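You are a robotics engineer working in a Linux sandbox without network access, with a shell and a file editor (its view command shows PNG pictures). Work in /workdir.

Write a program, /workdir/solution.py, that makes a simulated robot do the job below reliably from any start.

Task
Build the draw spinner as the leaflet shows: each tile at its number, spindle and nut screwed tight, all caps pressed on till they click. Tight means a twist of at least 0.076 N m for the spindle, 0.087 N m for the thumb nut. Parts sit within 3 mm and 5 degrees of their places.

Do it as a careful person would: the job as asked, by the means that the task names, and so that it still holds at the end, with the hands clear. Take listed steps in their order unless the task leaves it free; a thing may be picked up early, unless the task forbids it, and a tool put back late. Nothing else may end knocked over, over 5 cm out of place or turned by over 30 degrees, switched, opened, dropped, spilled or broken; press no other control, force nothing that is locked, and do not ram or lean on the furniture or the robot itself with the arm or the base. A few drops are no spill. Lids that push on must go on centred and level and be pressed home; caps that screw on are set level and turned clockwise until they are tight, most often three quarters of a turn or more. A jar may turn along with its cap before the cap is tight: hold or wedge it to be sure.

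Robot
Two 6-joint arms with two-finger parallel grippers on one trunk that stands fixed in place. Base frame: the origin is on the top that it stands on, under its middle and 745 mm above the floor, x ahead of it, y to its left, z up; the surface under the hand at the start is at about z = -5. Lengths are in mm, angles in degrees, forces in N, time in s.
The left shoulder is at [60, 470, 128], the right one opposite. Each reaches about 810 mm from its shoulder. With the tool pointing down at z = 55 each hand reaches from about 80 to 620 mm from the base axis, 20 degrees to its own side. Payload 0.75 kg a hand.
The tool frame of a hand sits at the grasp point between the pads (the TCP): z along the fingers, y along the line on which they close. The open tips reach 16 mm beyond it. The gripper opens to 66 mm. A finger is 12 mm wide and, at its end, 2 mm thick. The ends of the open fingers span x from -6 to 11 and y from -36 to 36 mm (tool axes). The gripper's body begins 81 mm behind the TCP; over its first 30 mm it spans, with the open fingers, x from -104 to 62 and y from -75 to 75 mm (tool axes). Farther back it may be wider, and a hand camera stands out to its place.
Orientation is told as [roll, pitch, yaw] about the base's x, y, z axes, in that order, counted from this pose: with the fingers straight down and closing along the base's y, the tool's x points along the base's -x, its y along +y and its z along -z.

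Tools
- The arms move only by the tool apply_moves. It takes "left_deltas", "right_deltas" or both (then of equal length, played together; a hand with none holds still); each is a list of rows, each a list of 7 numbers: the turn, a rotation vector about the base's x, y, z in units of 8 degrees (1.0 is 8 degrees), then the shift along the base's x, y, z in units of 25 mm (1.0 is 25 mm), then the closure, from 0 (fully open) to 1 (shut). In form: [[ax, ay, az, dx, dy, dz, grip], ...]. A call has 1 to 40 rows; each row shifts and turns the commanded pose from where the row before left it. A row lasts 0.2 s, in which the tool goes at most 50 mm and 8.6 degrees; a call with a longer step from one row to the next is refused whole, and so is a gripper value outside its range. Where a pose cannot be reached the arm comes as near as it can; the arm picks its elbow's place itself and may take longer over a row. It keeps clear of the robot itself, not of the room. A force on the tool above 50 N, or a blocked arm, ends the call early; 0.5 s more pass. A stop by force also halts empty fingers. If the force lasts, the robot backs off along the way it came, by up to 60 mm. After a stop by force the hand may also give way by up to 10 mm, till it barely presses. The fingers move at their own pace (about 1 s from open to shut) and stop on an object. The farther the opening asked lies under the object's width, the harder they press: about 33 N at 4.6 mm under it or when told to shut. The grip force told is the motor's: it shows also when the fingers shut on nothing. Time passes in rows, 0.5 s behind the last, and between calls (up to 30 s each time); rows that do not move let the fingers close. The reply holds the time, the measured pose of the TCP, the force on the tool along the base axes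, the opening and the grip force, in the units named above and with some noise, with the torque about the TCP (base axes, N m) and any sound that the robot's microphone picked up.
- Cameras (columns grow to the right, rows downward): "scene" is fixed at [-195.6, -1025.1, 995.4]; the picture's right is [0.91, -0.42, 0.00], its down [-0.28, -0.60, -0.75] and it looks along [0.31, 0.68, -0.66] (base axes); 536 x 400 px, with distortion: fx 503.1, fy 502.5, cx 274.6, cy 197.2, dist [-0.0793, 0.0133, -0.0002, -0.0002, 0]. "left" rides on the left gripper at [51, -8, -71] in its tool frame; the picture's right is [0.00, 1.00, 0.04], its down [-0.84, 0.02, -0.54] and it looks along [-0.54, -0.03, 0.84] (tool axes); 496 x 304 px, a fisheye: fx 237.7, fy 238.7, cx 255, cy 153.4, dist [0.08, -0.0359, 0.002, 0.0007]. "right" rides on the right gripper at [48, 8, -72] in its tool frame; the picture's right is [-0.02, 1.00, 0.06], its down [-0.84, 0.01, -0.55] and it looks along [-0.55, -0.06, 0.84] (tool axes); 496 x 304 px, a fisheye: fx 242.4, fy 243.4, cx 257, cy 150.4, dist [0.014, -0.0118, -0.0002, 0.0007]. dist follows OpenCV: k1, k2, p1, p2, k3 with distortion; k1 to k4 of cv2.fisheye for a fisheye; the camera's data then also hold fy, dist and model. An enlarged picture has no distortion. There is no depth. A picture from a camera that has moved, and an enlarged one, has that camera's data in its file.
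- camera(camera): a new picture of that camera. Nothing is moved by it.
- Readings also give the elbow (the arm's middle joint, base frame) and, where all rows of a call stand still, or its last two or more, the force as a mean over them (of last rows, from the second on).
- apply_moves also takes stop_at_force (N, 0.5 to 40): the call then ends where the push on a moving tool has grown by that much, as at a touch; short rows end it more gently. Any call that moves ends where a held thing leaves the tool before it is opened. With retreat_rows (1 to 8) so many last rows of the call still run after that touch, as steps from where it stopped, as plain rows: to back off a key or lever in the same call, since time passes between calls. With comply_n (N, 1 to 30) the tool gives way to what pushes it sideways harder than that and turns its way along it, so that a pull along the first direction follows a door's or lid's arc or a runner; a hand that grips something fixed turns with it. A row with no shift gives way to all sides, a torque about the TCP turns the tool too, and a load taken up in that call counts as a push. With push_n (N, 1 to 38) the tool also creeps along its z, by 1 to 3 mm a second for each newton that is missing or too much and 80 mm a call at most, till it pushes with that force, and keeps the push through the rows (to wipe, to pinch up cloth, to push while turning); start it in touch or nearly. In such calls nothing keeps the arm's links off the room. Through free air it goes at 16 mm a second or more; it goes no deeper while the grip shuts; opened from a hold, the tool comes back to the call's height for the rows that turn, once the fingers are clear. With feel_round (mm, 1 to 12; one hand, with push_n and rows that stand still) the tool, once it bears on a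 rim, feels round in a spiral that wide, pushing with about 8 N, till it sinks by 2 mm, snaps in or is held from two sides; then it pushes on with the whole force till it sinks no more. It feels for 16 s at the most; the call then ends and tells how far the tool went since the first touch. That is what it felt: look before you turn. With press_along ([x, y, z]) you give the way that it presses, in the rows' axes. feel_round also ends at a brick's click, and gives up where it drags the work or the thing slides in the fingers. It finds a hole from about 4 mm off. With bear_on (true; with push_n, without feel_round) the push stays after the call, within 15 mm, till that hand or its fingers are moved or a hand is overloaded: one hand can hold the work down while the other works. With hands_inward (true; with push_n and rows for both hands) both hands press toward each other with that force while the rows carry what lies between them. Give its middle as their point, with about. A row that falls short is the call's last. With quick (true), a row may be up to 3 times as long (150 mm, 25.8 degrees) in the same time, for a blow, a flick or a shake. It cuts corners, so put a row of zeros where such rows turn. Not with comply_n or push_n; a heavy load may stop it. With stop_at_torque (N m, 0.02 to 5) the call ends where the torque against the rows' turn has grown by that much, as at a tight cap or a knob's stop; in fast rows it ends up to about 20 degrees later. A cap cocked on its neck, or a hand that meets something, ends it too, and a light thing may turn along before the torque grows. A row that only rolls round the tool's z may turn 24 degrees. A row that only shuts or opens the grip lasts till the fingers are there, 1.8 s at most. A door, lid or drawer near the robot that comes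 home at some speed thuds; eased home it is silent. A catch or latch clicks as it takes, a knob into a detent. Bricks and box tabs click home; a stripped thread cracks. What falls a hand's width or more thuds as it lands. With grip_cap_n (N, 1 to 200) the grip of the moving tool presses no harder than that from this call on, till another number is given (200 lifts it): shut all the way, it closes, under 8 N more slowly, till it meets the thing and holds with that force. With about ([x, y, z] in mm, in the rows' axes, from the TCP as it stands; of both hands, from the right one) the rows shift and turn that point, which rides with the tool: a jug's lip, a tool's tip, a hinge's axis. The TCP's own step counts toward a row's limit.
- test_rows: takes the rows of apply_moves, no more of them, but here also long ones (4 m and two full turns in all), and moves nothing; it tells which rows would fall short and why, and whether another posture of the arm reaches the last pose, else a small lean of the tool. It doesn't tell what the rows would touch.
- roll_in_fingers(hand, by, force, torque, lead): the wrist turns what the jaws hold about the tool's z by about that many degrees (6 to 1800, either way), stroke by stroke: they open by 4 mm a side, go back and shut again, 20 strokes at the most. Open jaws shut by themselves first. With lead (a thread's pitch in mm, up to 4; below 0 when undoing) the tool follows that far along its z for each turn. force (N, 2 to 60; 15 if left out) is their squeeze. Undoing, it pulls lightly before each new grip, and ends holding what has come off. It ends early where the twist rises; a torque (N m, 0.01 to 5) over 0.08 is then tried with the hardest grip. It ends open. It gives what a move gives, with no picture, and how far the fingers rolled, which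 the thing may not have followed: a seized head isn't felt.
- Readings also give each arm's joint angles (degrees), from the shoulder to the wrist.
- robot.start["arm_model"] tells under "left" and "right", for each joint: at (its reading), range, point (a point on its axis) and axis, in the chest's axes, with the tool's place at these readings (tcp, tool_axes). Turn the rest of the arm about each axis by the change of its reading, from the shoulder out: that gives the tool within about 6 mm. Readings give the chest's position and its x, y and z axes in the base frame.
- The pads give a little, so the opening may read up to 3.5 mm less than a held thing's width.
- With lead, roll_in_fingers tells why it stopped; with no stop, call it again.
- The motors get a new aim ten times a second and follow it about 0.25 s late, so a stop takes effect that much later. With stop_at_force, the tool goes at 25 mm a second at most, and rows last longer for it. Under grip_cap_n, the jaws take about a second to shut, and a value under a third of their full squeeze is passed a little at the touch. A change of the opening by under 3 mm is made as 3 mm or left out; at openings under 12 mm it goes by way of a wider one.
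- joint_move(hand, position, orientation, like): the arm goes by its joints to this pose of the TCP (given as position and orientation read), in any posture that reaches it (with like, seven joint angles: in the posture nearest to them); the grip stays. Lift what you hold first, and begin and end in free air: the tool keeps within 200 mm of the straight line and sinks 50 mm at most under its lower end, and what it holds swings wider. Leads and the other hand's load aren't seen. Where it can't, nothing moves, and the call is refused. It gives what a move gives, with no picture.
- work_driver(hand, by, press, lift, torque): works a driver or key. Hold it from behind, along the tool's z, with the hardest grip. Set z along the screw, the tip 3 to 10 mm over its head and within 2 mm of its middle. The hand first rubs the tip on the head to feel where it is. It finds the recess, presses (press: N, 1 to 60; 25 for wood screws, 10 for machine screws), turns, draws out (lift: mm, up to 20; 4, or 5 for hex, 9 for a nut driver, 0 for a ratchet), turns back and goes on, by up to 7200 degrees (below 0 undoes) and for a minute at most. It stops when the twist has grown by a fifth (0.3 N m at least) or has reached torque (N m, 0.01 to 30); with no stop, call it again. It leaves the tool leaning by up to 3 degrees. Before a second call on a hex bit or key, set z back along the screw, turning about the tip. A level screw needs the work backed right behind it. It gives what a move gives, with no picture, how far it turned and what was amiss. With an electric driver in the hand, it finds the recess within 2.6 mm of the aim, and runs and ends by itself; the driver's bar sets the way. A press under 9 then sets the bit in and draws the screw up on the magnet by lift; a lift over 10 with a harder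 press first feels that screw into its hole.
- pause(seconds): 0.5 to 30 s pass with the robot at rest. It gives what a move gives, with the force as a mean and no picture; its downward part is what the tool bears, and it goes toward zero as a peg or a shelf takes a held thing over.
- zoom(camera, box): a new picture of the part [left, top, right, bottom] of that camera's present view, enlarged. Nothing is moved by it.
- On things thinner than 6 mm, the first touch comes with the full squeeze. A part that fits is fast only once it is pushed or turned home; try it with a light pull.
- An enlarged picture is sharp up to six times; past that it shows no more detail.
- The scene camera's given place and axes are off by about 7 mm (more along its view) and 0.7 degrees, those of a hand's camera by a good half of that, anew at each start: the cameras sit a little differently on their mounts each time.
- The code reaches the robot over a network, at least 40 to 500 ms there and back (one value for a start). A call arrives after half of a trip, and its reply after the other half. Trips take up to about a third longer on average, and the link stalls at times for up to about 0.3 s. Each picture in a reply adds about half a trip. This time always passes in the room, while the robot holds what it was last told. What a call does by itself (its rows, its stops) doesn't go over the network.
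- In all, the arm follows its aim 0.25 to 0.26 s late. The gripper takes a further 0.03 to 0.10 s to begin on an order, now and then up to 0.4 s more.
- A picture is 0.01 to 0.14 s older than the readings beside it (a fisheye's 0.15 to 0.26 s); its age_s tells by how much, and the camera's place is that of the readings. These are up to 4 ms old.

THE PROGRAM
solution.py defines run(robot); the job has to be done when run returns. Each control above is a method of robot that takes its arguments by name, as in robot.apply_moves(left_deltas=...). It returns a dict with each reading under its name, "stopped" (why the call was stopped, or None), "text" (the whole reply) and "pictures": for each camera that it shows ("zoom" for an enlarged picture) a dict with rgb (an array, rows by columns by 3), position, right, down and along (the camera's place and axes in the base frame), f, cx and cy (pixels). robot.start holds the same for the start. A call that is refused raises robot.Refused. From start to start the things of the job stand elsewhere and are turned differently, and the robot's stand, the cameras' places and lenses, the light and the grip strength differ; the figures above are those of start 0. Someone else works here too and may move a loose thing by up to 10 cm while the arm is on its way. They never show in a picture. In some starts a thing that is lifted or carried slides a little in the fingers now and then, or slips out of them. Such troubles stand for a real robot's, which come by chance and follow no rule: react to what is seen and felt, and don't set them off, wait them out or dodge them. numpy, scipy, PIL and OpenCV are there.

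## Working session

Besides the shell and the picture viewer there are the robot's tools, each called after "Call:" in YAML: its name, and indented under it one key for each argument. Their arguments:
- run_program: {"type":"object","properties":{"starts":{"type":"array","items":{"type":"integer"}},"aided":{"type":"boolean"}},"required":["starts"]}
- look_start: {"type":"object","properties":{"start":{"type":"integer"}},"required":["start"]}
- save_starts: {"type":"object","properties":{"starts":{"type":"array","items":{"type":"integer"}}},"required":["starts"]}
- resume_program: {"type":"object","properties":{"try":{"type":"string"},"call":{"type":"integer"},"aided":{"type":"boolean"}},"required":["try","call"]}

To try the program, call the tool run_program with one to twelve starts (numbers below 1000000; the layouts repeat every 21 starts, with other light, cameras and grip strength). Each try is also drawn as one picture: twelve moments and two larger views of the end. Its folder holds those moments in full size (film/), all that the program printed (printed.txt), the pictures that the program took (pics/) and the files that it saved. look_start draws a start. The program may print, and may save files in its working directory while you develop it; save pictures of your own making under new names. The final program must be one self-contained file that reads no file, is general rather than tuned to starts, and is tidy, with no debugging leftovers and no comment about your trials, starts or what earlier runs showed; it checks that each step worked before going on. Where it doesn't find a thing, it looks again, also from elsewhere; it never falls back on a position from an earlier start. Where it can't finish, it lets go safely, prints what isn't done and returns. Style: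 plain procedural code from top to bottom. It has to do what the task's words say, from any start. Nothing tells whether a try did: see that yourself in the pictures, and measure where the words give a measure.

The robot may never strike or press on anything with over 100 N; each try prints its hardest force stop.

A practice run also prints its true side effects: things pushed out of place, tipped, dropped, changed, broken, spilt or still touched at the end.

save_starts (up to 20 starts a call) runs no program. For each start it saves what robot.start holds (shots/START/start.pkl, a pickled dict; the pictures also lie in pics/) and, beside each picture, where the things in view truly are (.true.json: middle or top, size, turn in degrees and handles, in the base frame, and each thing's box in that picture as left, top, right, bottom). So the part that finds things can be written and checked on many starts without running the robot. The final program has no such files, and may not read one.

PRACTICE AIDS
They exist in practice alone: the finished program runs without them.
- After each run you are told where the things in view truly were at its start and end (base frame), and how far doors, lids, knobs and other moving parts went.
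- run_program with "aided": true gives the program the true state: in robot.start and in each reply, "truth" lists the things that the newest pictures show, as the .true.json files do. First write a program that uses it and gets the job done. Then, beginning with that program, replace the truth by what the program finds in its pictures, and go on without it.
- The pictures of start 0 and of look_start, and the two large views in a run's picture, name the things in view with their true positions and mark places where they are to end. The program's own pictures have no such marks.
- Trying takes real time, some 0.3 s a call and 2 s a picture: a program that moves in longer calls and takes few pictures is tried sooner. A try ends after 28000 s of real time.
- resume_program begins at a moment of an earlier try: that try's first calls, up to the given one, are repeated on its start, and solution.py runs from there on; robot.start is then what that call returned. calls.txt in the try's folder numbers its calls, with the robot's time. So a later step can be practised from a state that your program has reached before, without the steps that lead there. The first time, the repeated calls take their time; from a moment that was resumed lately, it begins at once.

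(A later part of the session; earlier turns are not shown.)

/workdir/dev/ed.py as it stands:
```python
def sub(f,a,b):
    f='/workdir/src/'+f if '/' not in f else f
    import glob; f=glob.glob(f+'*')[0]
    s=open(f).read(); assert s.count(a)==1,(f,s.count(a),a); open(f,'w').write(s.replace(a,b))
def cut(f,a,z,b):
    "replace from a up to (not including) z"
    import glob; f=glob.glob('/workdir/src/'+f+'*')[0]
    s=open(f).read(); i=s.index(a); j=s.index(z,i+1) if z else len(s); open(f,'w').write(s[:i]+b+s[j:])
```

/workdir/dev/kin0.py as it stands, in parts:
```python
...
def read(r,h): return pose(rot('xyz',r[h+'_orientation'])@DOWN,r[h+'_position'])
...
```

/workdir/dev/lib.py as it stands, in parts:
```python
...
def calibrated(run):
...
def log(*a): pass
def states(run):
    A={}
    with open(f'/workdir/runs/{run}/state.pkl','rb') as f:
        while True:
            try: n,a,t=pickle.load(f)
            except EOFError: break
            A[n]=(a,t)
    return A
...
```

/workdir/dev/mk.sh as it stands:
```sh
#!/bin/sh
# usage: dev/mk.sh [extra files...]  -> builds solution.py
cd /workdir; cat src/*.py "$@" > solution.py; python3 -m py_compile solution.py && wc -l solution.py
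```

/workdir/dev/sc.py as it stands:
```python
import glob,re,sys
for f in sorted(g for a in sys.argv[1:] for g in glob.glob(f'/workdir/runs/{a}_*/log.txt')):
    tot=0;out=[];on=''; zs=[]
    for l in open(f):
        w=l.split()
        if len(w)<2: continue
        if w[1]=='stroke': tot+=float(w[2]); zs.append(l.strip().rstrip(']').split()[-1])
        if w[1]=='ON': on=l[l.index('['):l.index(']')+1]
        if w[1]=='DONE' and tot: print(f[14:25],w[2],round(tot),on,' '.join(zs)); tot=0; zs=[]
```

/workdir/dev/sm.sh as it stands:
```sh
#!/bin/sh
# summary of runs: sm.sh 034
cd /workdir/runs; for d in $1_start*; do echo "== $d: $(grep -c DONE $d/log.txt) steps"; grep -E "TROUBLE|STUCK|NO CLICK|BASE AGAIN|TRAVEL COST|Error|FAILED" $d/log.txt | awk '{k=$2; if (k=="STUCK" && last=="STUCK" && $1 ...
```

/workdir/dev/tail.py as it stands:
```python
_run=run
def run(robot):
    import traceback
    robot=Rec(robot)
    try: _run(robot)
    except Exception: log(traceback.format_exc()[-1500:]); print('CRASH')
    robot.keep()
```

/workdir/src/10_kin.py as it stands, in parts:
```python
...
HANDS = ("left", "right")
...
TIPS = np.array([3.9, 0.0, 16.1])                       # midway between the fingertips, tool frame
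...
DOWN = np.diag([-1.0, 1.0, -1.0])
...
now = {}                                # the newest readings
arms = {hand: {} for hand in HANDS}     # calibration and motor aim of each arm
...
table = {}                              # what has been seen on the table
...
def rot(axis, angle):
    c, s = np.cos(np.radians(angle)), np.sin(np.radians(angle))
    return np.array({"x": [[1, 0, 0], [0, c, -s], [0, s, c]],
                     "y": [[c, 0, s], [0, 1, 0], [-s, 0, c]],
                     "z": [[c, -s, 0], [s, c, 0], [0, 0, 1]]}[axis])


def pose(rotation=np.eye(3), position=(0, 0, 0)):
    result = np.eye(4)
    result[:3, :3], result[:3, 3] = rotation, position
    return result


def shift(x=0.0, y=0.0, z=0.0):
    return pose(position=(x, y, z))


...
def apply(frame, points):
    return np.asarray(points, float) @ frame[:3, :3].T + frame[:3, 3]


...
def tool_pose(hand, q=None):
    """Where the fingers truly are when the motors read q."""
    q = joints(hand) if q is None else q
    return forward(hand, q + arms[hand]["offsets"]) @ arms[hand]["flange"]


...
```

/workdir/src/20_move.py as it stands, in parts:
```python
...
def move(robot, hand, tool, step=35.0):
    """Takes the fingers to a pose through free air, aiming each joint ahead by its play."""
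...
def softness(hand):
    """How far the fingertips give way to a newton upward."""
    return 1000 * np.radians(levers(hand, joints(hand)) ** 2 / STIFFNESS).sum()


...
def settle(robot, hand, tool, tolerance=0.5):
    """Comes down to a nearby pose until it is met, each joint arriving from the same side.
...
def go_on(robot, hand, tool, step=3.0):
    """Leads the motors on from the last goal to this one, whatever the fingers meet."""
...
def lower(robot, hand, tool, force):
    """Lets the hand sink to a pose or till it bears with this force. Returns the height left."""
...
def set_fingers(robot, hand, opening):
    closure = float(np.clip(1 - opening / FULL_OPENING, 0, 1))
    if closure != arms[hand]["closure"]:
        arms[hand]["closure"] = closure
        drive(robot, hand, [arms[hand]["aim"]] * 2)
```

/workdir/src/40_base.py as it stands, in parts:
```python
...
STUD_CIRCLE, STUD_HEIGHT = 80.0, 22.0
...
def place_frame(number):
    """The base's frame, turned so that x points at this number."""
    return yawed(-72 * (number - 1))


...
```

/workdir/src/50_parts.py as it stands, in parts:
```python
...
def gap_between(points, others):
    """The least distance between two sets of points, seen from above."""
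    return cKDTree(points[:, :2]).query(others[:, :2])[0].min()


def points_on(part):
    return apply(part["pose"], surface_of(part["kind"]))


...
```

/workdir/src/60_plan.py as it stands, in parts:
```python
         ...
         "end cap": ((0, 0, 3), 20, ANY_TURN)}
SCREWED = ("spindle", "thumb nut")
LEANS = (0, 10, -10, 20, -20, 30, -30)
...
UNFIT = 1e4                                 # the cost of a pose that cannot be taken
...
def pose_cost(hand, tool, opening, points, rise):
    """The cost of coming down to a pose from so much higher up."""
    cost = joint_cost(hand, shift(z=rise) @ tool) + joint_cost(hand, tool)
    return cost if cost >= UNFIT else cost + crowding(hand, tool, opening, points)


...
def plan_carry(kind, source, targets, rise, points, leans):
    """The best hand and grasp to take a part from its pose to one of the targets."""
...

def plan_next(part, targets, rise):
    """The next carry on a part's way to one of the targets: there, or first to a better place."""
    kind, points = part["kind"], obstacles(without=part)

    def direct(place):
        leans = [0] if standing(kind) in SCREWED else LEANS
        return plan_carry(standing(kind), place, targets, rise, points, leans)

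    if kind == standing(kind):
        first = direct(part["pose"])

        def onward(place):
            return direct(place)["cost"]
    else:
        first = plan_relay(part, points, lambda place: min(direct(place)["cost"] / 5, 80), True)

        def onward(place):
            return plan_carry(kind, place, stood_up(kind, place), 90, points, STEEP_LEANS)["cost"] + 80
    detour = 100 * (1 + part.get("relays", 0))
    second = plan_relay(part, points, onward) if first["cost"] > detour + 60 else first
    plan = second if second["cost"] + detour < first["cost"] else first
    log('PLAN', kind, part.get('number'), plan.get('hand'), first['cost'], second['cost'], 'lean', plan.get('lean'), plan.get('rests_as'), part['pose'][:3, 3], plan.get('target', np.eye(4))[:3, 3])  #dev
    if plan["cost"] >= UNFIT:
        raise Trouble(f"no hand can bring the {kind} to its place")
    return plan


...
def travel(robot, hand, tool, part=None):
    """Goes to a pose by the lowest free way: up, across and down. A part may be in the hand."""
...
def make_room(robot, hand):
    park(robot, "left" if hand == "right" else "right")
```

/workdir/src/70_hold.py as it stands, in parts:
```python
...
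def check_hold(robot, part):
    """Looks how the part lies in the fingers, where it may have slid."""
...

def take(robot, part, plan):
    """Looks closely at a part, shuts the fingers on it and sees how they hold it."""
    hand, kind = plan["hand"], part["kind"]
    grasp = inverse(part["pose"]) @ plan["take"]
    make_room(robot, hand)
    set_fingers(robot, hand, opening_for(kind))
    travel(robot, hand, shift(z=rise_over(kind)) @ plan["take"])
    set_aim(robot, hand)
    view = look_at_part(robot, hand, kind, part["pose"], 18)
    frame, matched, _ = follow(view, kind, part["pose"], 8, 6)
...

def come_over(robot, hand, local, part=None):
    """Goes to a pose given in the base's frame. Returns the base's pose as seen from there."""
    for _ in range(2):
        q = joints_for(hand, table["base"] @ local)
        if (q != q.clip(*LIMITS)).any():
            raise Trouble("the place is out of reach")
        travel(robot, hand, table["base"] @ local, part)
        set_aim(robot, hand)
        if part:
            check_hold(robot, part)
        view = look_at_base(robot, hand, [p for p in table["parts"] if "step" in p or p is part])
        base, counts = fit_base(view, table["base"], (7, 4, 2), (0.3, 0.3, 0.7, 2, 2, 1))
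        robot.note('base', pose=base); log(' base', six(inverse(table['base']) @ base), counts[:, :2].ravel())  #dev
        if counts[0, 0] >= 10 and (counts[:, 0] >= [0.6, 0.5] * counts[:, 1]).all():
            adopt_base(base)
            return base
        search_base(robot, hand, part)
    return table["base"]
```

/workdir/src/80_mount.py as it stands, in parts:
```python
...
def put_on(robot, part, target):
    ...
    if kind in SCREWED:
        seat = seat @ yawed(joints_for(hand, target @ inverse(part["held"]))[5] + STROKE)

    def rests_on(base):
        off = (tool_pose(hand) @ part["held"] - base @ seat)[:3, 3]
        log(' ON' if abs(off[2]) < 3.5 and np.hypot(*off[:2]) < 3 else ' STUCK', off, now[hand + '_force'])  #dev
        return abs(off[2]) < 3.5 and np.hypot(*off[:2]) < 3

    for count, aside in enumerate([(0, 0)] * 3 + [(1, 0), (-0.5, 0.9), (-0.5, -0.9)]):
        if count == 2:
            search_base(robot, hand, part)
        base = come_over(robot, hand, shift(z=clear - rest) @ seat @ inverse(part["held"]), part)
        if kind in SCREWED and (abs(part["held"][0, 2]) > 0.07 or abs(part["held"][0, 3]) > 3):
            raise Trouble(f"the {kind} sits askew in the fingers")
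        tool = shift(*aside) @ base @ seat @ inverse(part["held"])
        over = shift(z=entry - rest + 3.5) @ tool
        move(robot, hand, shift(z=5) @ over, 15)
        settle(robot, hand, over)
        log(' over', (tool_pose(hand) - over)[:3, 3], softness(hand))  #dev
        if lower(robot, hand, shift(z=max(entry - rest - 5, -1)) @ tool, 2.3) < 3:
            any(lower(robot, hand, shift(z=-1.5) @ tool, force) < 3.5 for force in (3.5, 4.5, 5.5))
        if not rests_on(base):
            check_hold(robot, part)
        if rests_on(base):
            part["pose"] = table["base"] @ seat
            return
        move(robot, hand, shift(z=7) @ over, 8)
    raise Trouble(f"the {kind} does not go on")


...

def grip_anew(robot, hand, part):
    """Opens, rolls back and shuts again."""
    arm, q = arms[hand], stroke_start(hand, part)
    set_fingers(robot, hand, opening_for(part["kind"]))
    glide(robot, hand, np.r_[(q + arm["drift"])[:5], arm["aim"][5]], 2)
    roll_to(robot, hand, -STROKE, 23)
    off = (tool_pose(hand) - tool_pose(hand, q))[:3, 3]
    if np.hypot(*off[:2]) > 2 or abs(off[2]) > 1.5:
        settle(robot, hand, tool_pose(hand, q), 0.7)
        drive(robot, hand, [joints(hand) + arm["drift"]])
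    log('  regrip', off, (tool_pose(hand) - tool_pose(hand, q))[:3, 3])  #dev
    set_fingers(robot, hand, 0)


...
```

```bash
cd /workdir/dev && python3 - <<'EOF'
from ed import *
sub('60','''SCREWED = (''','''SLID_BY = {"tile": (-14, 0, 14), "arrow": (11, 0, 20)}     # where fingertips bear to slide a part
SCREWED = (''')
sub('60','''def plan_next(''','''def plan_slide(part, points):
    """The best way to slide a part, with the shut fingertips on its top, to where it can be taken."""
    kind, best = part["kind"], dict(cost=UNFIT)
    top = apply(part["pose"], SLID_BY[kind])
    tools = [pose(rot("z", way) @ rot("y", lean) @ rot("z", yaw - way) @ DOWN, top) @ shift(*-TIPS)
             for way, lean, yaw in itertools.product(range(0, 360, 45), (10, 28), range(0, 360, 90))]
    starts = sorted(((pose_cost(hand, tool, 0, points, 25), hand, tool) for hand in HANDS
                     for tool in tools), key=lambda start: start[0])[:6]
    for angle, length in itertools.product(range(0, 360, 30), (25, 50)):
        way = length * rot("z", angle)[:, 0]
        if min(gap_between(points, points_on(part) + share * way) for share in (0.4, 0.7, 1)) > 6:
            place = shift(*way) @ part["pose"]
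            onward = plan_carry(kind, place, [place], 0, points, LEANS)["cost"] + length
            for cost, hand, tool in starts:
                cost += onward + pose_cost(hand, shift(*way) @ tool, 0, points, 25)
                if cost < best["cost"]:
                    best = dict(cost=cost, hand=hand, take=tool, way=way)
    return best


def plan_next(''')
sub('60','''    log('PLAN', kind,''','''    if kind in SLID_BY and plan["cost"] > detour + 350:
        plan = min(plan, plan_slide(part, points), key=lambda plan: plan["cost"] + 2 * detour * ("way" in plan))
    log('PLAN', plan.get('way'), plan['cost'], kind,''')
sub('70','''def come_over(''','''def slide(robot, part, plan):
    """Draws a part along the table under the shut fingertips."""
    hand, tool = plan["hand"], plan["take"]
    make_room(robot, hand)
    set_fingers(robot, hand, 0)
    travel(robot, hand, shift(z=25) @ tool)
    settle(robot, hand, shift(z=8) @ tool, 1.5)
    lower(robot, hand, shift(z=-2) @ tool, 2.5)
    start = tool_pose(hand)
    for step in (shift(z=-2.5 * softness(hand)), shift(*plan["way"])):
        go_on(robot, hand, step @ arms[hand]["goal"])
    part.update(pose=shift(*(tool_pose(hand) - start)[:2, 3]) @ part["pose"],
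                relays=part.get("relays", 0) + 1)
    move(robot, hand, shift(z=25) @ tool_pose(hand), 10)


def come_over(''')
sub('90','''        take(robot, part, plan)
        if "rests_as"''','''        if "way" in plan:
            slide(robot, part, plan)
            continue
        take(robot, part, plan)
        if "rests_as"''')
cut('80','''    def rests_on(base):''','''    for count, aside''','''    def rests_on(base, tolerance):
        off = (tool_pose(hand) @ part["held"] - base @ seat)[:3, 3]
        log(' ON' if -4.5 < off[2] < tolerance and np.hypot(*off[:2]) < 3.5 else ' STUCK', off, now[hand + '_force'])  #dev
        return -4.5 < off[2] < tolerance and np.hypot(*off[:2]) < 3.5

''')
sub('80','''        if not rests_on(base):
            check_hold(robot, part)
        if rests_on(base):
''','''        if not rests_on(base, 3.5):
            check_hold(robot, part)
        if rests_on(base, 3.5):
''')
sub('80','''        grip_anew(robot, hand, part)
    for _ in range(14):''','''        grip_anew(robot, hand, part)
    else:
        go_on(robot, hand, shift(z=-2 * softness(hand)) @ arms[hand]["goal"])
    for _ in range(14):''')
EOF
cat > t1.py <<'EOF'
exec(open("lib.py").read())
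import time
np.set_printoptions(precision=1,suppress=True,linewidth=200); log=print
run='034_start53'; calibrated(run); A=states(run); table.update(A[200][1])
part=[p for p in table['parts'] if p.get('number')==4][0]
t=time.time(); p=plan_next(part,[table['base']@place_frame(4)@shift(STUD_CIRCLE)],33); print(time.time()-t,p)
EOF
python3 t1.py; cat ../runs/0{26,33,34}*/log.txt | grep PLAN | awk '{for(i=1;i<=NF;i++) if($i=="lean") print $(i-2),$(i-1),$3,$4}' | sort -n | tail -22 | tr '\n' ';'
```

```text
PLAN [-25.  -43.3   0. ] 56.122074113637765 tile 4 right 10000.0 10000.0 lean None None [ 527.2 -282.7   -3. ] [0. 0. 0.]
3.9193737506866455 {'cost': np.float64(56.122074113637765), 'hand': 'right', 'take': array([[  -0. ,   -0.9,    0.5,  526.4],
       [  -1. ,    0. ,   -0. , -266.5],
       [   0. ,   -0.5,   -0.9,   25.2],
       [   0. ,    0. ,    0. ,    1. ]]), 'way': array([-25. , -43.3,   0. ])}
10000.0 105.48 lying spindle;10000.0 106.79 lying spindle;10000.0 11.21 thumb nut;10000.0 120.24 lying spindle;10000.0 120.25 lying spindle;10000.0 14.73 thumb nut;10000.0 38.98 thumb nut;10000.0 41.23 thumb nut;10000.0 57.01 tile 3;10000.0 57.3 tile 5;10000.0 6.86 spindle None;10000.0 61.52 tile 4;10000.0 66.36 tile 4;10000.0 69.49 tile 4;10000.0 77.23 tile 4;10000.0 77.39 tile 4;10000.0 93.58 lying spindle;10000.0 93.58 lying spindle;10000.0 93.58 tile 4;10000.0 93.6 lying spindle;10000.0 95.05 tile 4;10000.0 96.06 lying spindle;
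```

```bash
cd /workdir/dev && python3 - <<'EOF'
from ed import *
sub('80','''        if not rests_on(base, 3.5):
            check_hold(robot, part)
        if rests_on(base, 3.5):
''','''        tolerance = min(entry - rest - 0.5, 3.5) + 0.2 * count
        if not rests_on(base, tolerance):
            check_hold(robot, part)
        if rests_on(base, tolerance):
''')
EOF
./mk.sh dev/rec.py dev/tail.py
```

```text
1843 solution.py
```

Call:
run_program:
  starts: [53,55,56,57,58,59,60,61,62,64]
  aided: true

```text
start 53: the program ran to its end; ended at 1409 s after 904 calls; force stops 0; side effects: none; picture: runs/036_start53/film.png
truly, at the start (base frame, mm): yellow team tile middle [461.0, 167.0, 3.0], turned -120.0 degrees; green team tile middle [354.0, 173.0, 3.0], turned 78.0 degrees; red team tile middle [389.0, 299.0, 3.0], turned 136.0 degrees; blue team tile middle [527.0, -269.0, 3.0], turned -29.0 degrees; purple team tile middle [84.0, 195.0, 3.0], turned 161.0 degrees; ball bearing middle [269.0, -321.0, 1.0], turned -32.0 degrees; spinner arrow middle [261.0, 323.0, 6.0], turned -7.0 degrees; white spacer middle [45.0, -308.0, 1.0], turned 116.0 degrees; brass stud cap middle [226.0, -198.0, 2.0], turned 61.0 degrees; brass stud cap middle [296.0, -465.0, 2.0], turned 64.0 degrees; brass stud cap middle [50.0, -243.0, 2.0], turned -18.0 degrees; brass stud cap middle [174.0, -306.0, 2.0], turned -117.0 degrees; brass stud cap middle [78.0, -131.0, 2.0], turned 58.0 degrees; spindle middle [281.0, -253.0, 40.0], turned -76.0 degrees; thumb nut middle [326.0, -239.0, 2.0], turned -89.0 degrees; green end cap middle [219.0, -417.0, 4.0], turned 83.0 degrees
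truly, at the end (base frame, mm): yellow team tile middle [275.0, -43.0, 28.0], turned -100.0 degrees; green team tile middle [331.0, 10.0, 28.0], turned -172.0 degrees; red team tile middle [399.0, -28.0, 28.0], turned 116.0 degrees; blue team tile middle [386.0, -104.0, 28.0], turned 43.0 degrees; purple team tile middle [308.0, -114.0, 28.0], turned -28.0 degrees; ball bearing middle [340.0, -56.0, 50.0], turned -13.0 degrees; spinner arrow middle [337.0, -47.0, 65.0], turned 110.0 degrees; white spacer middle [339.0, -56.0, 80.0], turned 166.0 degrees; brass stud cap middle [329.0, 24.0, 42.0], turned -156.0 degrees; brass stud cap middle [412.0, -21.0, 42.0], turned -121.0 degrees; brass stud cap middle [395.0, -113.0, 42.0], turned -64.0 degrees; brass stud cap middle [302.0, -126.0, 42.0], turned -160.0 degrees; brass stud cap middle [261.0, -41.0, 42.0], turned 78.0 degrees; spindle middle [340.0, -56.0, 65.0], turned 94.0 degrees; thumb nut middle [340.0, -56.0, 92.0], turned 80.0 degrees; green end cap middle [340.0, -56.0, 108.0], turned 13.0 degrees
The spinner is built.

start 55: the program ran to its end; ended at 407 s after 250 calls; force stops 0; side effects: none; picture: runs/036_start55/film.png
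truly, at the start (base frame, mm): yellow team tile middle [309.0, 367.0, -2.0], turned -102.0 degrees; green team tile middle [183.0, 349.0, -2.0], turned -114.0 degrees; red team tile middle [293.0, 200.0, -2.0], turned 100.0 degrees; blue team tile middle [439.0, -266.0, -2.0], turned -63.0 degrees; purple team tile middle [383.0, 250.0, -2.0], turned -76.0 degrees; ball bearing middle [203.0, -347.0, -4.0], turned 50.0 degrees; spinner arrow middle [21.0, 144.0, 1.0], turned 41.0 degrees; white spacer middle [415.0, -109.0, -4.0], turned -135.0 degrees; brass stud cap middle [79.0, -137.0, -3.0], turned 82.0 degrees; brass stud cap middle [86.0, -178.0, -3.0], turned -120.0 degrees; brass stud cap middle [122.0, -225.0, -3.0], turned 11.0 degrees; brass stud cap middle [253.0, -272.0, -3.0], turned 17.0 degrees; brass stud cap middle [316.0, -388.0, -3.0], turned 106.0 degrees; spindle middle [320.0, -209.0, 0.0], turned -148.0 degrees; thumb nut middle [114.0, 17.0, -3.0], turned 139.0 degrees; green end cap middle [205.0, -425.0, -1.0], turned -46.0 degrees
truly, at the end (base frame, mm): yellow team tile middle [207.0, -30.0, 23.0], turned -77.0 degrees; green team tile middle [175.0, 347.0, -2.0], turned -126.0 degrees; red team tile middle [293.0, 200.0, -2.0], turned 100.0 degrees; blue team tile middle [439.0, -266.0, -2.0], turned -63.0 degrees; purple team tile middle [383.0, 250.0, -2.0], turned -76.0 degrees; ball bearing middle [203.0, -347.0, -4.0], turned 50.0 degrees; spinner arrow middle [21.0, 144.0, 1.0], turned 41.0 degrees; white spacer middle [415.0, -109.0, -4.0], turned -135.0 degrees; brass stud cap middle [79.0, -137.0, -3.0], turned 82.0 degrees; brass stud cap middle [86.0, -178.0, -3.0], turned -120.0 degrees; brass stud cap middle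 [122.0, -225.0, -3.0], turned 11.0 degrees; brass stud cap middle [253.0, -272.0, -3.0], turned 17.0 degrees; brass stud cap middle [316.0, -388.0, -3.0], turned 106.0 degrees; spindle middle [320.0, -209.0, 0.0], turned -148.0 degrees; thumb nut middle [114.0, 17.0, -3.0], turned 139.0 degrees; green end cap middle [205.0, -425.0, -1.0], turned -46.0 degrees
180 s: the left arm was stopped: stopped in row 5 (left hand): the held thing left the tool; the commanded pose is now the measured one
303 s: the left arm was stopped: stopped in row 3 (left hand): the held thing left the tool; the commanded pose is now the measured one
352 s: the fingers do not get down beside the tile
364 s: it found no way there; nothing moved
375 s: it found no way there; nothing moved
386 s: it found no way there; nothing moved
397 s: it found no way there; nothing moved
Not done: tile 2, tile 3, tile 4, tile 5, stud cap 1, stud cap 2, stud cap 3, stud cap 4, stud cap 5, spindle, bearing, arrow, spacer, thumb nut, end cap

start 56: the program ran to its end; ended at 1719 s after 997 calls; force stops 0; side effects: none; picture: runs/036_start56/film.png
truly, at the start (base frame, mm): yellow team tile middle [153.0, -234.0, 4.0], turned -86.0 degrees; green team tile middle [242.0, 243.0, 4.0], turned 66.0 degrees; red team tile middle [456.0, 458.0, 4.0], turned -165.0 degrees; blue team tile middle [115.0, 185.0, 4.0], turned 5.0 degrees; purple team tile middle [413.0, 215.0, 4.0], turned 48.0 degrees; ball bearing middle [427.0, -184.0, 2.0], turned -151.0 degrees; spinner arrow middle [54.0, 293.0, 7.0], turned 26.0 degrees; white spacer middle [329.0, -439.0, 2.0], turned 49.0 degrees; brass stud cap middle [105.0, -132.0, 4.0], turned 144.0 degrees; brass stud cap middle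 [376.0, -291.0, 4.0], turned 11.0 degrees; brass stud cap middle [301.0, -473.0, 4.0], turned -26.0 degrees; brass stud cap middle [337.0, -246.0, 4.0], turned -53.0 degrees; brass stud cap middle [453.0, -240.0, 4.0], turned -94.0 degrees; spindle middle [500.0, -149.0, 41.0], turned -65.0 degrees; thumb nut middle [419.0, -277.0, 3.0], turned -85.0 degrees; green end cap middle [302.0, -368.0, 6.0], turned -155.0 degrees
truly, at the end (base frame, mm): yellow team tile middle [280.0, 1.0, 29.0], turned -81.0 degrees; green team tile middle [315.0, 70.0, 29.0], turned -153.0 degrees; red team tile middle [391.0, 59.0, 29.0], turned 135.0 degrees; blue team tile middle [404.0, -19.0, 29.0], turned 63.0 degrees; purple team tile middle [335.0, -54.0, 29.0], turned -9.0 degrees; ball bearing middle [345.0, 11.0, 51.0], turned -143.0 degrees; spinner arrow middle [354.0, 12.0, 66.0], turned 9.0 degrees; white spacer middle [345.0, 11.0, 81.0], turned -107.0 degrees; brass stud cap middle [309.0, 83.0, 43.0], turned -160.0 degrees; brass stud cap middle [266.0, -1.0, 43.0], turned 50.0 degrees; brass stud cap middle [332.0, -68.0, 43.0], turned 41.0 degrees; brass stud cap middle [416.0, -25.0, 43.0], turned -36.0 degrees; brass stud cap middle [402.0, 68.0, 43.0], turned 130.0 degrees; spindle middle [345.0, 11.0, 66.0], turned 49.0 degrees; thumb nut middle [345.0, 11.0, 93.0], turned 140.0 degrees; green end cap middle [345.0, 11.0, 110.0], turned 33.0 degrees
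1395 s: the thumb nut sits askew in the fingers
The spinner is built.

start 57: the program ran to its end; ended at 1810 s after 1065 calls; force stops 0; side effects: none; picture: runs/036_start57/film.png
truly, at the start (base frame, mm): yellow team tile middle [215.0, 405.0, 3.0], turned 107.0 degrees; green team tile middle [453.0, 236.0, 3.0], turned -20.0 degrees; red team tile middle [229.0, 245.0, 3.0], turned -148.0 degrees; blue team tile middle [357.0, 233.0, 3.0], turned 89.0 degrees; purple team tile middle [418.0, 378.0, 3.0], turned -153.0 degrees; ball bearing middle [243.0, -347.0, 1.0], turned 44.0 degrees; spinner arrow middle [566.0, -355.0, 6.0], turned -103.0 degrees; white spacer middle [268.0, -154.0, 1.0], turned 24.0 degrees; brass stud cap middle [374.0, -376.0, 2.0], turned -6.0 degrees; brass stud cap middle [166.0, -169.0, 2.0], turned -87.0 degrees; brass stud cap middle [250.0, -223.0, 2.0], turned -121.0 degrees; brass stud cap middle [373.0, -464.0, 2.0], turned -73.0 degrees; brass stud cap middle [171.0, -338.0, 2.0], turned -107.0 degrees; spindle middle [365.0, -191.0, 5.0], turned -29.0 degrees; thumb nut middle [462.0, -233.0, 2.0], turned 14.0 degrees; green end cap middle [350.0, -272.0, 4.0], turned 136.0 degrees
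truly, at the end (base frame, mm): yellow team tile middle [279.0, 0.0, 28.0], turned -76.0 degrees; green team tile middle [307.0, 72.0, 28.0], turned -148.0 degrees; red team tile middle [385.0, 67.0, 28.0], turned 140.0 degrees; blue team tile middle [404.0, -9.0, 28.0], turned 68.0 degrees; purple team tile middle [339.0, -50.0, 28.0], turned -4.0 degrees; ball bearing middle [343.0, 17.0, 50.0], turned -78.0 degrees; spinner arrow middle [340.0, 8.0, 65.0], turned -106.0 degrees; white spacer middle [342.0, 16.0, 80.0], turned 8.0 degrees; brass stud cap middle [300.0, 84.0, 42.0], turned -34.0 degrees; brass stud cap middle [394.0, 77.0, 42.0], turned -67.0 degrees; brass stud cap middle [337.0, -64.0, 42.0], turned -143.0 degrees; brass stud cap middle [265.0, -3.0, 42.0], turned -15.0 degrees; brass stud cap middle [417.0, -14.0, 42.0], turned 49.0 degrees; spindle middle [343.0, 16.0, 65.0], turned 62.0 degrees; thumb nut middle [343.0, 16.0, 92.0], turned 160.0 degrees; green end cap middle [343.0, 16.0, 108.0], turned 150.0 degrees
773 s: the stud cap is no longer where it was
The spinner is built.

start 58: the program ran to its end; ended at 1591 s after 999 calls; force stops 0; side effects: none; picture: runs/036_start58/film.png
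truly, at the start (base frame, mm): yellow team tile middle [239.0, 247.0, 5.0], turned 8.0 degrees; green team tile middle [498.0, 398.0, 5.0], turned 95.0 degrees; red team tile middle [482.0, 248.0, 5.0], turned -13.0 degrees; blue team tile middle [295.0, 362.0, 5.0], turned -27.0 degrees; purple team tile middle [362.0, 205.0, 5.0], turned -113.0 degrees; ball bearing middle [245.0, -399.0, 3.0], turned -132.0 degrees; spinner arrow middle [422.0, -399.0, 8.0], turned 164.0 degrees; white spacer middle [435.0, -459.0, 3.0], turned 17.0 degrees; brass stud cap middle [302.0, -306.0, 5.0], turned -97.0 degrees; brass stud cap middle [292.0, -273.0, 5.0], turned 27.0 degrees; brass stud cap middle [197.0, -250.0, 5.0], turned 43.0 degrees; brass stud cap middle [342.0, -259.0, 5.0], turned -171.0 degrees; brass stud cap middle [301.0, -417.0, 5.0], turned -92.0 degrees; spindle middle [430.0, -290.0, 8.0], turned -30.0 degrees; thumb nut middle [329.0, -221.0, 4.0], turned -88.0 degrees; green end cap middle [204.0, -407.0, 7.0], turned 17.0 degrees
truly, at the end (base frame, mm): yellow team tile middle [305.0, -72.0, 30.0], turned -38.0 degrees; green team tile middle [285.0, 2.0, 30.0], turned -110.0 degrees; red team tile middle [349.0, 45.0, 30.0], turned 178.0 degrees; blue team tile middle [410.0, -4.0, 30.0], turned 106.0 degrees; purple team tile middle [383.0, -75.0, 30.0], turned 34.0 degrees; ball bearing middle [346.0, -20.0, 52.0], turned 68.0 degrees; spinner arrow middle [338.0, -24.0, 67.0], turned -158.0 degrees; white spacer middle [346.0, -21.0, 82.0], turned 68.0 degrees; brass stud cap middle [271.0, 7.0, 44.0], turned -72.0 degrees; brass stud cap middle [297.0, -84.0, 44.0], turned 3.0 degrees; brass stud cap middle [423.0, 1.0, 44.0], turned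 103.0 degrees; brass stud cap middle [349.0, 59.0, 44.0], turned -173.0 degrees; brass stud cap middle [391.0, -87.0, 44.0], turned -59.0 degrees; spindle middle [346.0, -21.0, 67.0], turned 133.0 degrees; thumb nut middle [346.0, -21.0, 95.0], turned 77.0 degrees; green end cap middle [346.0, -21.0, 111.0], turned 162.0 degrees
The spinner is built.

start 59: the program ran to its end; ended at 2014 s after 1083 calls; force stops 0; side effects: none; picture: runs/036_start59/film.png
truly, at the start (base frame, mm): yellow team tile middle [326.0, 254.0, 6.0], turned -119.0 degrees; green team tile middle [121.0, 210.0, 6.0], turned -65.0 degrees; red team tile middle [475.0, 407.0, 6.0], turned 69.0 degrees; blue team tile middle [342.0, 362.0, 6.0], turned 175.0 degrees; purple team tile middle [445.0, 260.0, 6.0], turned 61.0 degrees; ball bearing middle [362.0, -260.0, 4.0], turned 5.0 degrees; spinner arrow middle [384.0, -380.0, 9.0], turned 55.0 degrees; white spacer middle [97.0, -140.0, 4.0], turned -138.0 degrees; brass stud cap middle [307.0, -314.0, 5.0], turned 163.0 degrees; brass stud cap middle [83.0, -53.0, 5.0], turned -165.0 degrees; brass stud cap middle [115.0, -265.0, 5.0], turned 111.0 degrees; brass stud cap middle [146.0, -317.0, 5.0], turned -47.0 degrees; brass stud cap middle [245.0, -286.0, 5.0], turned 94.0 degrees; spindle middle [371.0, -170.0, 8.0], turned 53.0 degrees; thumb nut middle [180.0, -278.0, 5.0], turned -115.0 degrees; green end cap middle [290.0, -198.0, 7.0], turned -93.0 degrees
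truly, at the end (base frame, mm): yellow team tile middle [294.0, 37.0, 31.0], turned -55.0 degrees; green team tile middle [295.0, 114.0, 31.0], turned -128.0 degrees; red team tile middle [370.0, 136.0, 31.0], turned 161.0 degrees; blue team tile middle [414.0, 72.0, 31.0], turned 88.0 degrees; purple team tile middle [367.0, 10.0, 31.0], turned 17.0 degrees; ball bearing middle [348.0, 73.0, 53.0], turned 38.0 degrees; spinner arrow middle [352.0, 82.0, 68.0], turned 64.0 degrees; white spacer middle [348.0, 74.0, 83.0], turned 16.0 degrees; brass stud cap middle [282.0, 28.0, 45.0], turned -23.0 degrees; brass stud cap middle [285.0, 122.0, 45.0], turned 67.0 degrees; brass stud cap middle [375.0, 149.0, 45.0], turned 166.0 degrees; brass stud cap middle [371.0, -3.0, 45.0], turned 177.0 degrees; brass stud cap middle [428.0, 71.0, 45.0], turned 45.0 degrees; spindle middle [348.0, 73.0, 68.0], turned 130.0 degrees; thumb nut middle [348.0, 73.0, 95.0], turned 92.0 degrees; green end cap middle [348.0, 73.0, 111.0], turned -30.0 degrees
The spinner is built.

start 60: the program ran to its end; ended at 1682 s after 1028 calls; force stops 1, the hardest at 50 N; side effects: none; picture: runs/036_start60/film.png
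truly, at the start (base frame, mm): yellow team tile middle [426.0, 387.0, 2.0], turned 10.0 degrees; green team tile middle [293.0, 146.0, 2.0], turned 112.0 degrees; red team tile middle [497.0, 265.0, 2.0], turned -172.0 degrees; blue team tile middle [168.0, 310.0, 2.0], turned 36.0 degrees; purple team tile middle [135.0, 107.0, 2.0], turned -99.0 degrees; ball bearing middle [423.0, -333.0, 0.0], turned -151.0 degrees; spinner arrow middle [518.0, -342.0, 5.0], turned -107.0 degrees; white spacer middle [524.0, -142.0, 0.0], turned -100.0 degrees; brass stud cap middle [363.0, -339.0, 2.0], turned -3.0 degrees; brass stud cap middle [325.0, -235.0, 2.0], turned 158.0 degrees; brass stud cap middle [344.0, -440.0, 2.0], turned -67.0 degrees; brass stud cap middle [476.0, -189.0, 2.0], turned -117.0 degrees; brass stud cap middle [250.0, -389.0, 2.0], turned -46.0 degrees; spindle middle [399.0, -251.0, 5.0], turned -164.0 degrees; thumb nut middle [219.0, -308.0, 1.0], turned 102.0 degrees; green end cap middle [228.0, -259.0, 4.0], turned 111.0 degrees
truly, at the end (base frame, mm): yellow team tile middle [300.0, -62.0, 27.0], turned -86.0 degrees; green team tile middle [341.0, 3.0, 27.0], turned -157.0 degrees; red team tile middle [416.0, -16.0, 27.0], turned 130.0 degrees; blue team tile middle [422.0, -93.0, 27.0], turned 58.0 degrees; purple team tile middle [349.0, -123.0, 27.0], turned -13.0 degrees; ball bearing middle [366.0, -59.0, 49.0], turned -117.0 degrees; spinner arrow middle [358.0, -64.0, 64.0], turned -146.0 degrees; white spacer middle [366.0, -58.0, 79.0], turned -125.0 degrees; brass stud cap middle [336.0, 16.0, 41.0], turned 83.0 degrees; brass stud cap middle [286.0, -64.0, 41.0], turned 178.0 degrees; brass stud cap middle [434.0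, -101.0, 41.0], turned -24.0 degrees; brass stud cap middle [427.0, -7.0, 41.0], turned -121.0 degrees; brass stud cap middle [346.0, -136.0, 41.0], turned -16.0 degrees; spindle middle [366.0, -59.0, 64.0], turned 100.0 degrees; thumb nut middle [366.0, -59.0, 91.0], turned -73.0 degrees; green end cap middle [366.0, -59.0, 108.0], turned 132.0 degrees
769 s: the right arm was stopped: stopped in row 2 (right hand): the force on the tool passed its limit at 50 N (the readings are from after the stop); the commanded pose is now the measured one
The spinner is built.

start 61: the program ran to its end; ended at 1741 s after 1023 calls; force stops 0; side effects: none; picture: runs/036_start61/film.png
truly, at the start (base frame, mm): yellow team tile middle [429.0, 261.0, 7.0], turned 43.0 degrees; green team tile middle [154.0, 98.0, 7.0], turned 121.0 degrees; red team tile middle [458.0, 152.0, 7.0], turned -86.0 degrees; blue team tile middle [126.0, 308.0, 7.0], turned 45.0 degrees; purple team tile middle [471.0, -551.0, 7.0], turned -36.0 degrees; ball bearing middle [188.0, -524.0, 5.0], turned -55.0 degrees; spinner arrow middle [345.0, 133.0, 10.0], turned -103.0 degrees; white spacer middle [280.0, -372.0, 5.0], turned 112.0 degrees; brass stud cap middle [217.0, -318.0, 6.0], turned 91.0 degrees; brass stud cap middle [289.0, -296.0, 6.0], turned -71.0 degrees; brass stud cap middle [552.0, -348.0, 6.0], turned -67.0 degrees; brass stud cap middle [240.0, -396.0, 6.0], turned 82.0 degrees; brass stud cap middle [487.0, -245.0, 6.0], turned 6.0 degrees; spindle middle [407.0, -266.0, 9.0], turned -165.0 degrees; thumb nut middle [328.0, -360.0, 6.0], turned -96.0 degrees; green end cap middle [181.0, -369.0, 8.0], turned -50.0 degrees
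truly, at the end (base frame, mm): yellow team tile middle [283.0, -173.0, 32.0], turned -47.0 degrees; green team tile middle [273.0, -96.0, 32.0], turned -119.0 degrees; red team tile middle [344.0, -63.0, 32.0], turned 169.0 degrees; blue team tile middle [397.0, -120.0, 32.0], turned 97.0 degrees; purple team tile middle [358.0, -188.0, 32.0], turned 25.0 degrees; ball bearing middle [330.0, -128.0, 54.0], turned -57.0 degrees; spinner arrow middle [325.0, -122.0, 69.0], turned 134.0 degrees; white spacer middle [331.0, -128.0, 84.0], turned 154.0 degrees; brass stud cap middle [410.0, -118.0, 46.0], turned 113.0 degrees; brass stud cap middle [272.0, -183.0, 46.0], turned -58.0 degrees; brass stud cap middle [346.0, -50.0, 46.0], turned 57.0 degrees; brass stud cap middle [365.0, -201.0, 46.0], turned 106.0 degrees; brass stud cap middle [261.0, -90.0, 46.0], turned -23.0 degrees; spindle middle [331.0, -128.0, 69.0], turned 111.0 degrees; thumb nut middle [331.0, -128.0, 96.0], turned 102.0 degrees; green end cap middle [331.0, -128.0, 112.0], turned -80.0 degrees
1326 s: the arrow is no longer where it was
The spinner is built.

start 62: the program ran to its end; ended at 1634 s after 967 calls; force stops 0; side effects: none; picture: runs/036_start62/film.png
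truly, at the start (base frame, mm): yellow team tile middle [376.0, 359.0, 1.0], turned 163.0 degrees; green team tile middle [142.0, 308.0, 1.0], turned -179.0 degrees; red team tile middle [466.0, 163.0, 1.0], turned -122.0 degrees; blue team tile middle [560.0, -367.0, 1.0], turned -120.0 degrees; purple team tile middle [349.0, 214.0, 1.0], turned -81.0 degrees; ball bearing middle [247.0, -323.0, -1.0], turned -89.0 degrees; spinner arrow middle [235.0, 183.0, 4.0], turned -98.0 degrees; white spacer middle [140.0, -273.0, -1.0], turned -94.0 degrees; brass stud cap middle [313.0, -234.0, 0.0], turned 123.0 degrees; brass stud cap middle [362.0, -477.0, 0.0], turned -88.0 degrees; brass stud cap middle [291.0, -269.0, 0.0], turned -170.0 degrees; brass stud cap middle [287.0, -405.0, 0.0], turned -65.0 degrees; brass stud cap middle [466.0, -57.0, 0.0], turned 171.0 degrees; spindle middle [378.0, -260.0, 3.0], turned -37.0 degrees; thumb nut middle [394.0, -373.0, 0.0], turned -73.0 degrees; green end cap middle [306.0, -346.0, 2.0], turned 155.0 degrees
truly, at the end (base frame, mm): yellow team tile middle [258.0, -55.0, 26.0], turned -91.0 degrees; green team tile middle [304.0, 7.0, 26.0], turned -163.0 degrees; red team tile middle [377.0, -18.0, 26.0], turned 125.0 degrees; blue team tile middle [377.0, -95.0, 26.0], turned 53.0 degrees; purple team tile middle [302.0, -118.0, 26.0], turned -19.0 degrees; ball bearing middle [324.0, -55.0, 48.0], turned -28.0 degrees; spinner arrow middle [328.0, -63.0, 63.0], turned -61.0 degrees; white spacer middle [323.0, -56.0, 78.0], turned -154.0 degrees; brass stud cap middle [389.0, -10.0, 40.0], turned 157.0 degrees; brass stud cap middle [300.0, 21.0, 40.0], turned 98.0 degrees; brass stud cap middle [243.0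, -54.0, 40.0], turned -141.0 degrees; brass stud cap middle [387.0, -104.0, 40.0], turned -27.0 degrees; brass stud cap middle [297.0, -131.0, 40.0], turned -119.0 degrees; spindle middle [323.0, -56.0, 63.0], turned 150.0 degrees; thumb nut middle [323.0, -56.0, 90.0], turned 133.0 degrees; green end cap middle [323.0, -56.0, 106.0], turned -175.0 degrees
The spinner is built.

start 64: the program ran to its end; ended at 1724 s after 1029 calls; force stops 0; side effects: none; picture: runs/036_start64/film.png
truly, at the start (base frame, mm): yellow team tile middle [342.0, 265.0, -2.0], turned 100.0 degrees; green team tile middle [245.0, 246.0, -2.0], turned -180.0 degrees; red team tile middle [495.0, -266.0, -2.0], turned 66.0 degrees; blue team tile middle [416.0, 294.0, -2.0], turned -65.0 degrees; purple team tile middle [249.0, 417.0, -2.0], turned 43.0 degrees; ball bearing middle [302.0, -277.0, -4.0], turned 18.0 degrees; spinner arrow middle [416.0, 473.0, 1.0], turned 135.0 degrees; white spacer middle [208.0, -197.0, -4.0], turned -20.0 degrees; brass stud cap middle [147.0, 57.0, -2.0], turned 8.0 degrees; brass stud cap middle [296.0, -335.0, -2.0], turned 117.0 degrees; brass stud cap middle [262.0, -129.0, -2.0], turned -142.0 degrees; brass stud cap middle [283.0, -234.0, -2.0], turned -63.0 degrees; brass stud cap middle [392.0, -215.0, -2.0], turned 69.0 degrees; spindle middle [393.0, -102.0, 1.0], turned -59.0 degrees; thumb nut middle [70.0, -198.0, -3.0], turned 179.0 degrees; green end cap middle [105.0, -329.0, 0.0], turned -24.0 degrees
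truly, at the end (base frame, mm): yellow team tile middle [244.0, 71.0, 23.0], turned -93.0 degrees; green team tile middle [292.0, 132.0, 23.0], turned -165.0 degrees; red team tile middle [365.0, 102.0, 23.0], turned 123.0 degrees; blue team tile middle [360.0, 24.0, 23.0], turned 50.0 degrees; purple team tile middle [284.0, 5.0, 23.0], turned -21.0 degrees; ball bearing middle [309.0, 67.0, 45.0], turned 104.0 degrees; spinner arrow middle [310.0, 76.0, 60.0], turned 87.0 degrees; white spacer middle [309.0, 67.0, 75.0], turned -98.0 degrees; brass stud cap middle [229.0, 72.0, 37.0], turned 5.0 degrees; brass stud cap middle [371.0, 16.0, 37.0], turned 18.0 degrees; brass stud cap middle [289.0, 144.0, 37.0], turned -113.0 degrees; brass stud cap middle [376.0, 110.0, 37.0], turned -15.0 degrees; brass stud cap middle [280.0, -7.0, 37.0], turned 92.0 degrees; spindle middle [309.0, 67.0, 60.0], turned 104.0 degrees; thumb nut middle [309.0, 67.0, 88.0], turned -23.0 degrees; green end cap middle [309.0, 67.0, 104.0], turned 127.0 degrees
641 s: the stud cap is no longer where it was
The spinner is built.
```

```bash
cd /workdir/dev && ./sm.sh 036; python3 sc.py 036
```

```text
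== 036_start53: 16 steps
225 BASE AGAIN [ 0.1  0.3 -0.3  2.6 -1.7 -0.1]
== 036_start55: 1 steps
106 TROUBLE the left arm was stopped: DROP [([-198.1, -369.5, -18.4], -100.0, 0)]
186 TROUBLE the left arm was stopped: DROP [([284.1, -104.5, -18.4], -126.0, 0)]
213 TROUBLE the fingers do not get down beside the tile [([284.1, -104.5, -18.4], -126.0, 0)]
221 TROUBLE it found no way there; nothing moved [([284.1, -104.5, -18.4], -126.0, 0)]
229 TROUBLE it found no way there; nothing moved [([284.1, -104.5, -18.4], -126.0, 0)]
237 TROUBLE it found no way there; nothing moved [([284.1, -104.5, -18.4], -126.0, 0)]
245 TROUBLE it found no way there; nothing moved [([284.1, -104.5, -18.4], -126.0, 0)]
== 036_start56: 16 steps
836 TROUBLE the thumb nut sits askew in the fingers [([2.4, -1.5, 98.1], 140.0, 1)]
== 036_start57: 16 steps
488 TROUBLE the stud cap is no longer where it was [([-58.6, 74.2, 21.1], -66.0, 0)]
926  STUCK [-0.5  0.3 13. ] [5.2, -7.7, -0.5]
== 036_start58: 16 steps
422  STUCK [-0.8 -0.9  3.8] [-4.2, -8.4, -0.1]
439  STUCK [-0.   0.9  4.7] [2.2, 2.1, 1.7]
443 BASE AGAIN [-0.1  0.2 -0.1  0.8  0.5  0.2]
502  STUCK [ 0.3 -0.4  4.7] [-2.5, -3.9, 2.4]
== 036_start59: 16 steps
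== 036_start60: 16 steps
507 TROUBLE the right arm was stopped: stopped in row 2 (right hand): the force on the tool passed its limit at 50 N (the readings are from after the 
== 036_start61: 16 steps
797 TROUBLE the arrow is no longer where it was [([-173.7, -248.0, -14.2], -101.0, 0)]
== 036_start62: 16 steps
850  STUCK [ 0.3  0.5 13.9] [1.8, 2.0, 6.8]
== 036_start64: 16 steps
430 TROUBLE the stud cap is no longer where it was [([-53.0, 73.8, 20.5], -109.0, 0)]
740 BASE AGAIN [-0.  -0.  -2.7  0.4  0.7  0. ]
036_start53 spindle 2167 [ 0.5  0.8 -0.7] 29. 29.8 28.6 27.9 26.7 25.5 24.4
036_start53 thumb 2163 [ 0.5  0.1 -0.4] 90.2 90.1 89.1 88. 86.8 85.8 85.
036_start56 spindle 2163 [-0.   0.2  0.5] 28.8 30.4 26. 27.2 25.5 24.4 24.3
036_start56 thumb 2169 [ 0.3 -0.1 -0.1] 89.5 90.7 88.5 85.9 88.3 87.9 86.6
036_start57 spindle 2169 [-0.7 -0.3  0.6] 28.1 29.2 29.1 29. 26. 24.9 25.3
036_start57 thumb 2227 [-1.1  0.6  2.5] 90.1 90.1 88.5 86.7 87.1 85.5 84.
036_start58 spindle 2165 [0.1 0.7 0.1] 29.7 29.6 28.5 27.5 26.5 25.5 24.5
036_start58 thumb 2162 [0.3 0.2 0.2] 89.1 93.5 89.1 88.4 86.8 85. 84.4
036_start59 spindle 2173 [ 0.4 -1.1  0.1] 29.6 29.7 28.5 27.5 26.6 24.5 24.9
036_start59 thumb 2165 [-0.1  0.1 -0.8] 88.1 91.8 88.9 86.7 85.9 84.4 83.8
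036_start60 spindle 2164 [0.3 0.6 0.3] 30.8 29. 29.1 27.4 25.7 25. 23.4
036_start60 thumb 2156 [ 0.  -0.1  0. ] 89.5 89.8 88.5 86.6 86. 84.6 84.4
036_start61 spindle 2162 [ 0.7 -0.5  0.4] 30.3 29. 27.7 26.7 25.8 24.8 24.
036_start61 thumb 2159 [ 0.6 -0.2 -0.1] 88.9 88.5 87.3 86.3 85.4 84.3 83.4
036_start62 spindle 2163 [-0.9 -0.5 -1. ] 28.7 29.3 28.4 27.3 26.2 25.3 24.7
036_start62 thumb 2162 [-0.3 -0.5 -0.2] 90. 88.6 88.4 86.7 85.9 84.8 84.
036_start64 spindle 2163 [ 0.7  0.2 -0.3] 29.8 32. 29.1 28.1 26.6 26.5 25.9
036_start64 thumb 2173 [-0.2  1.  -0.3] 89.7 90.6 87.9 88.2 86.8 85.8 84.8
```

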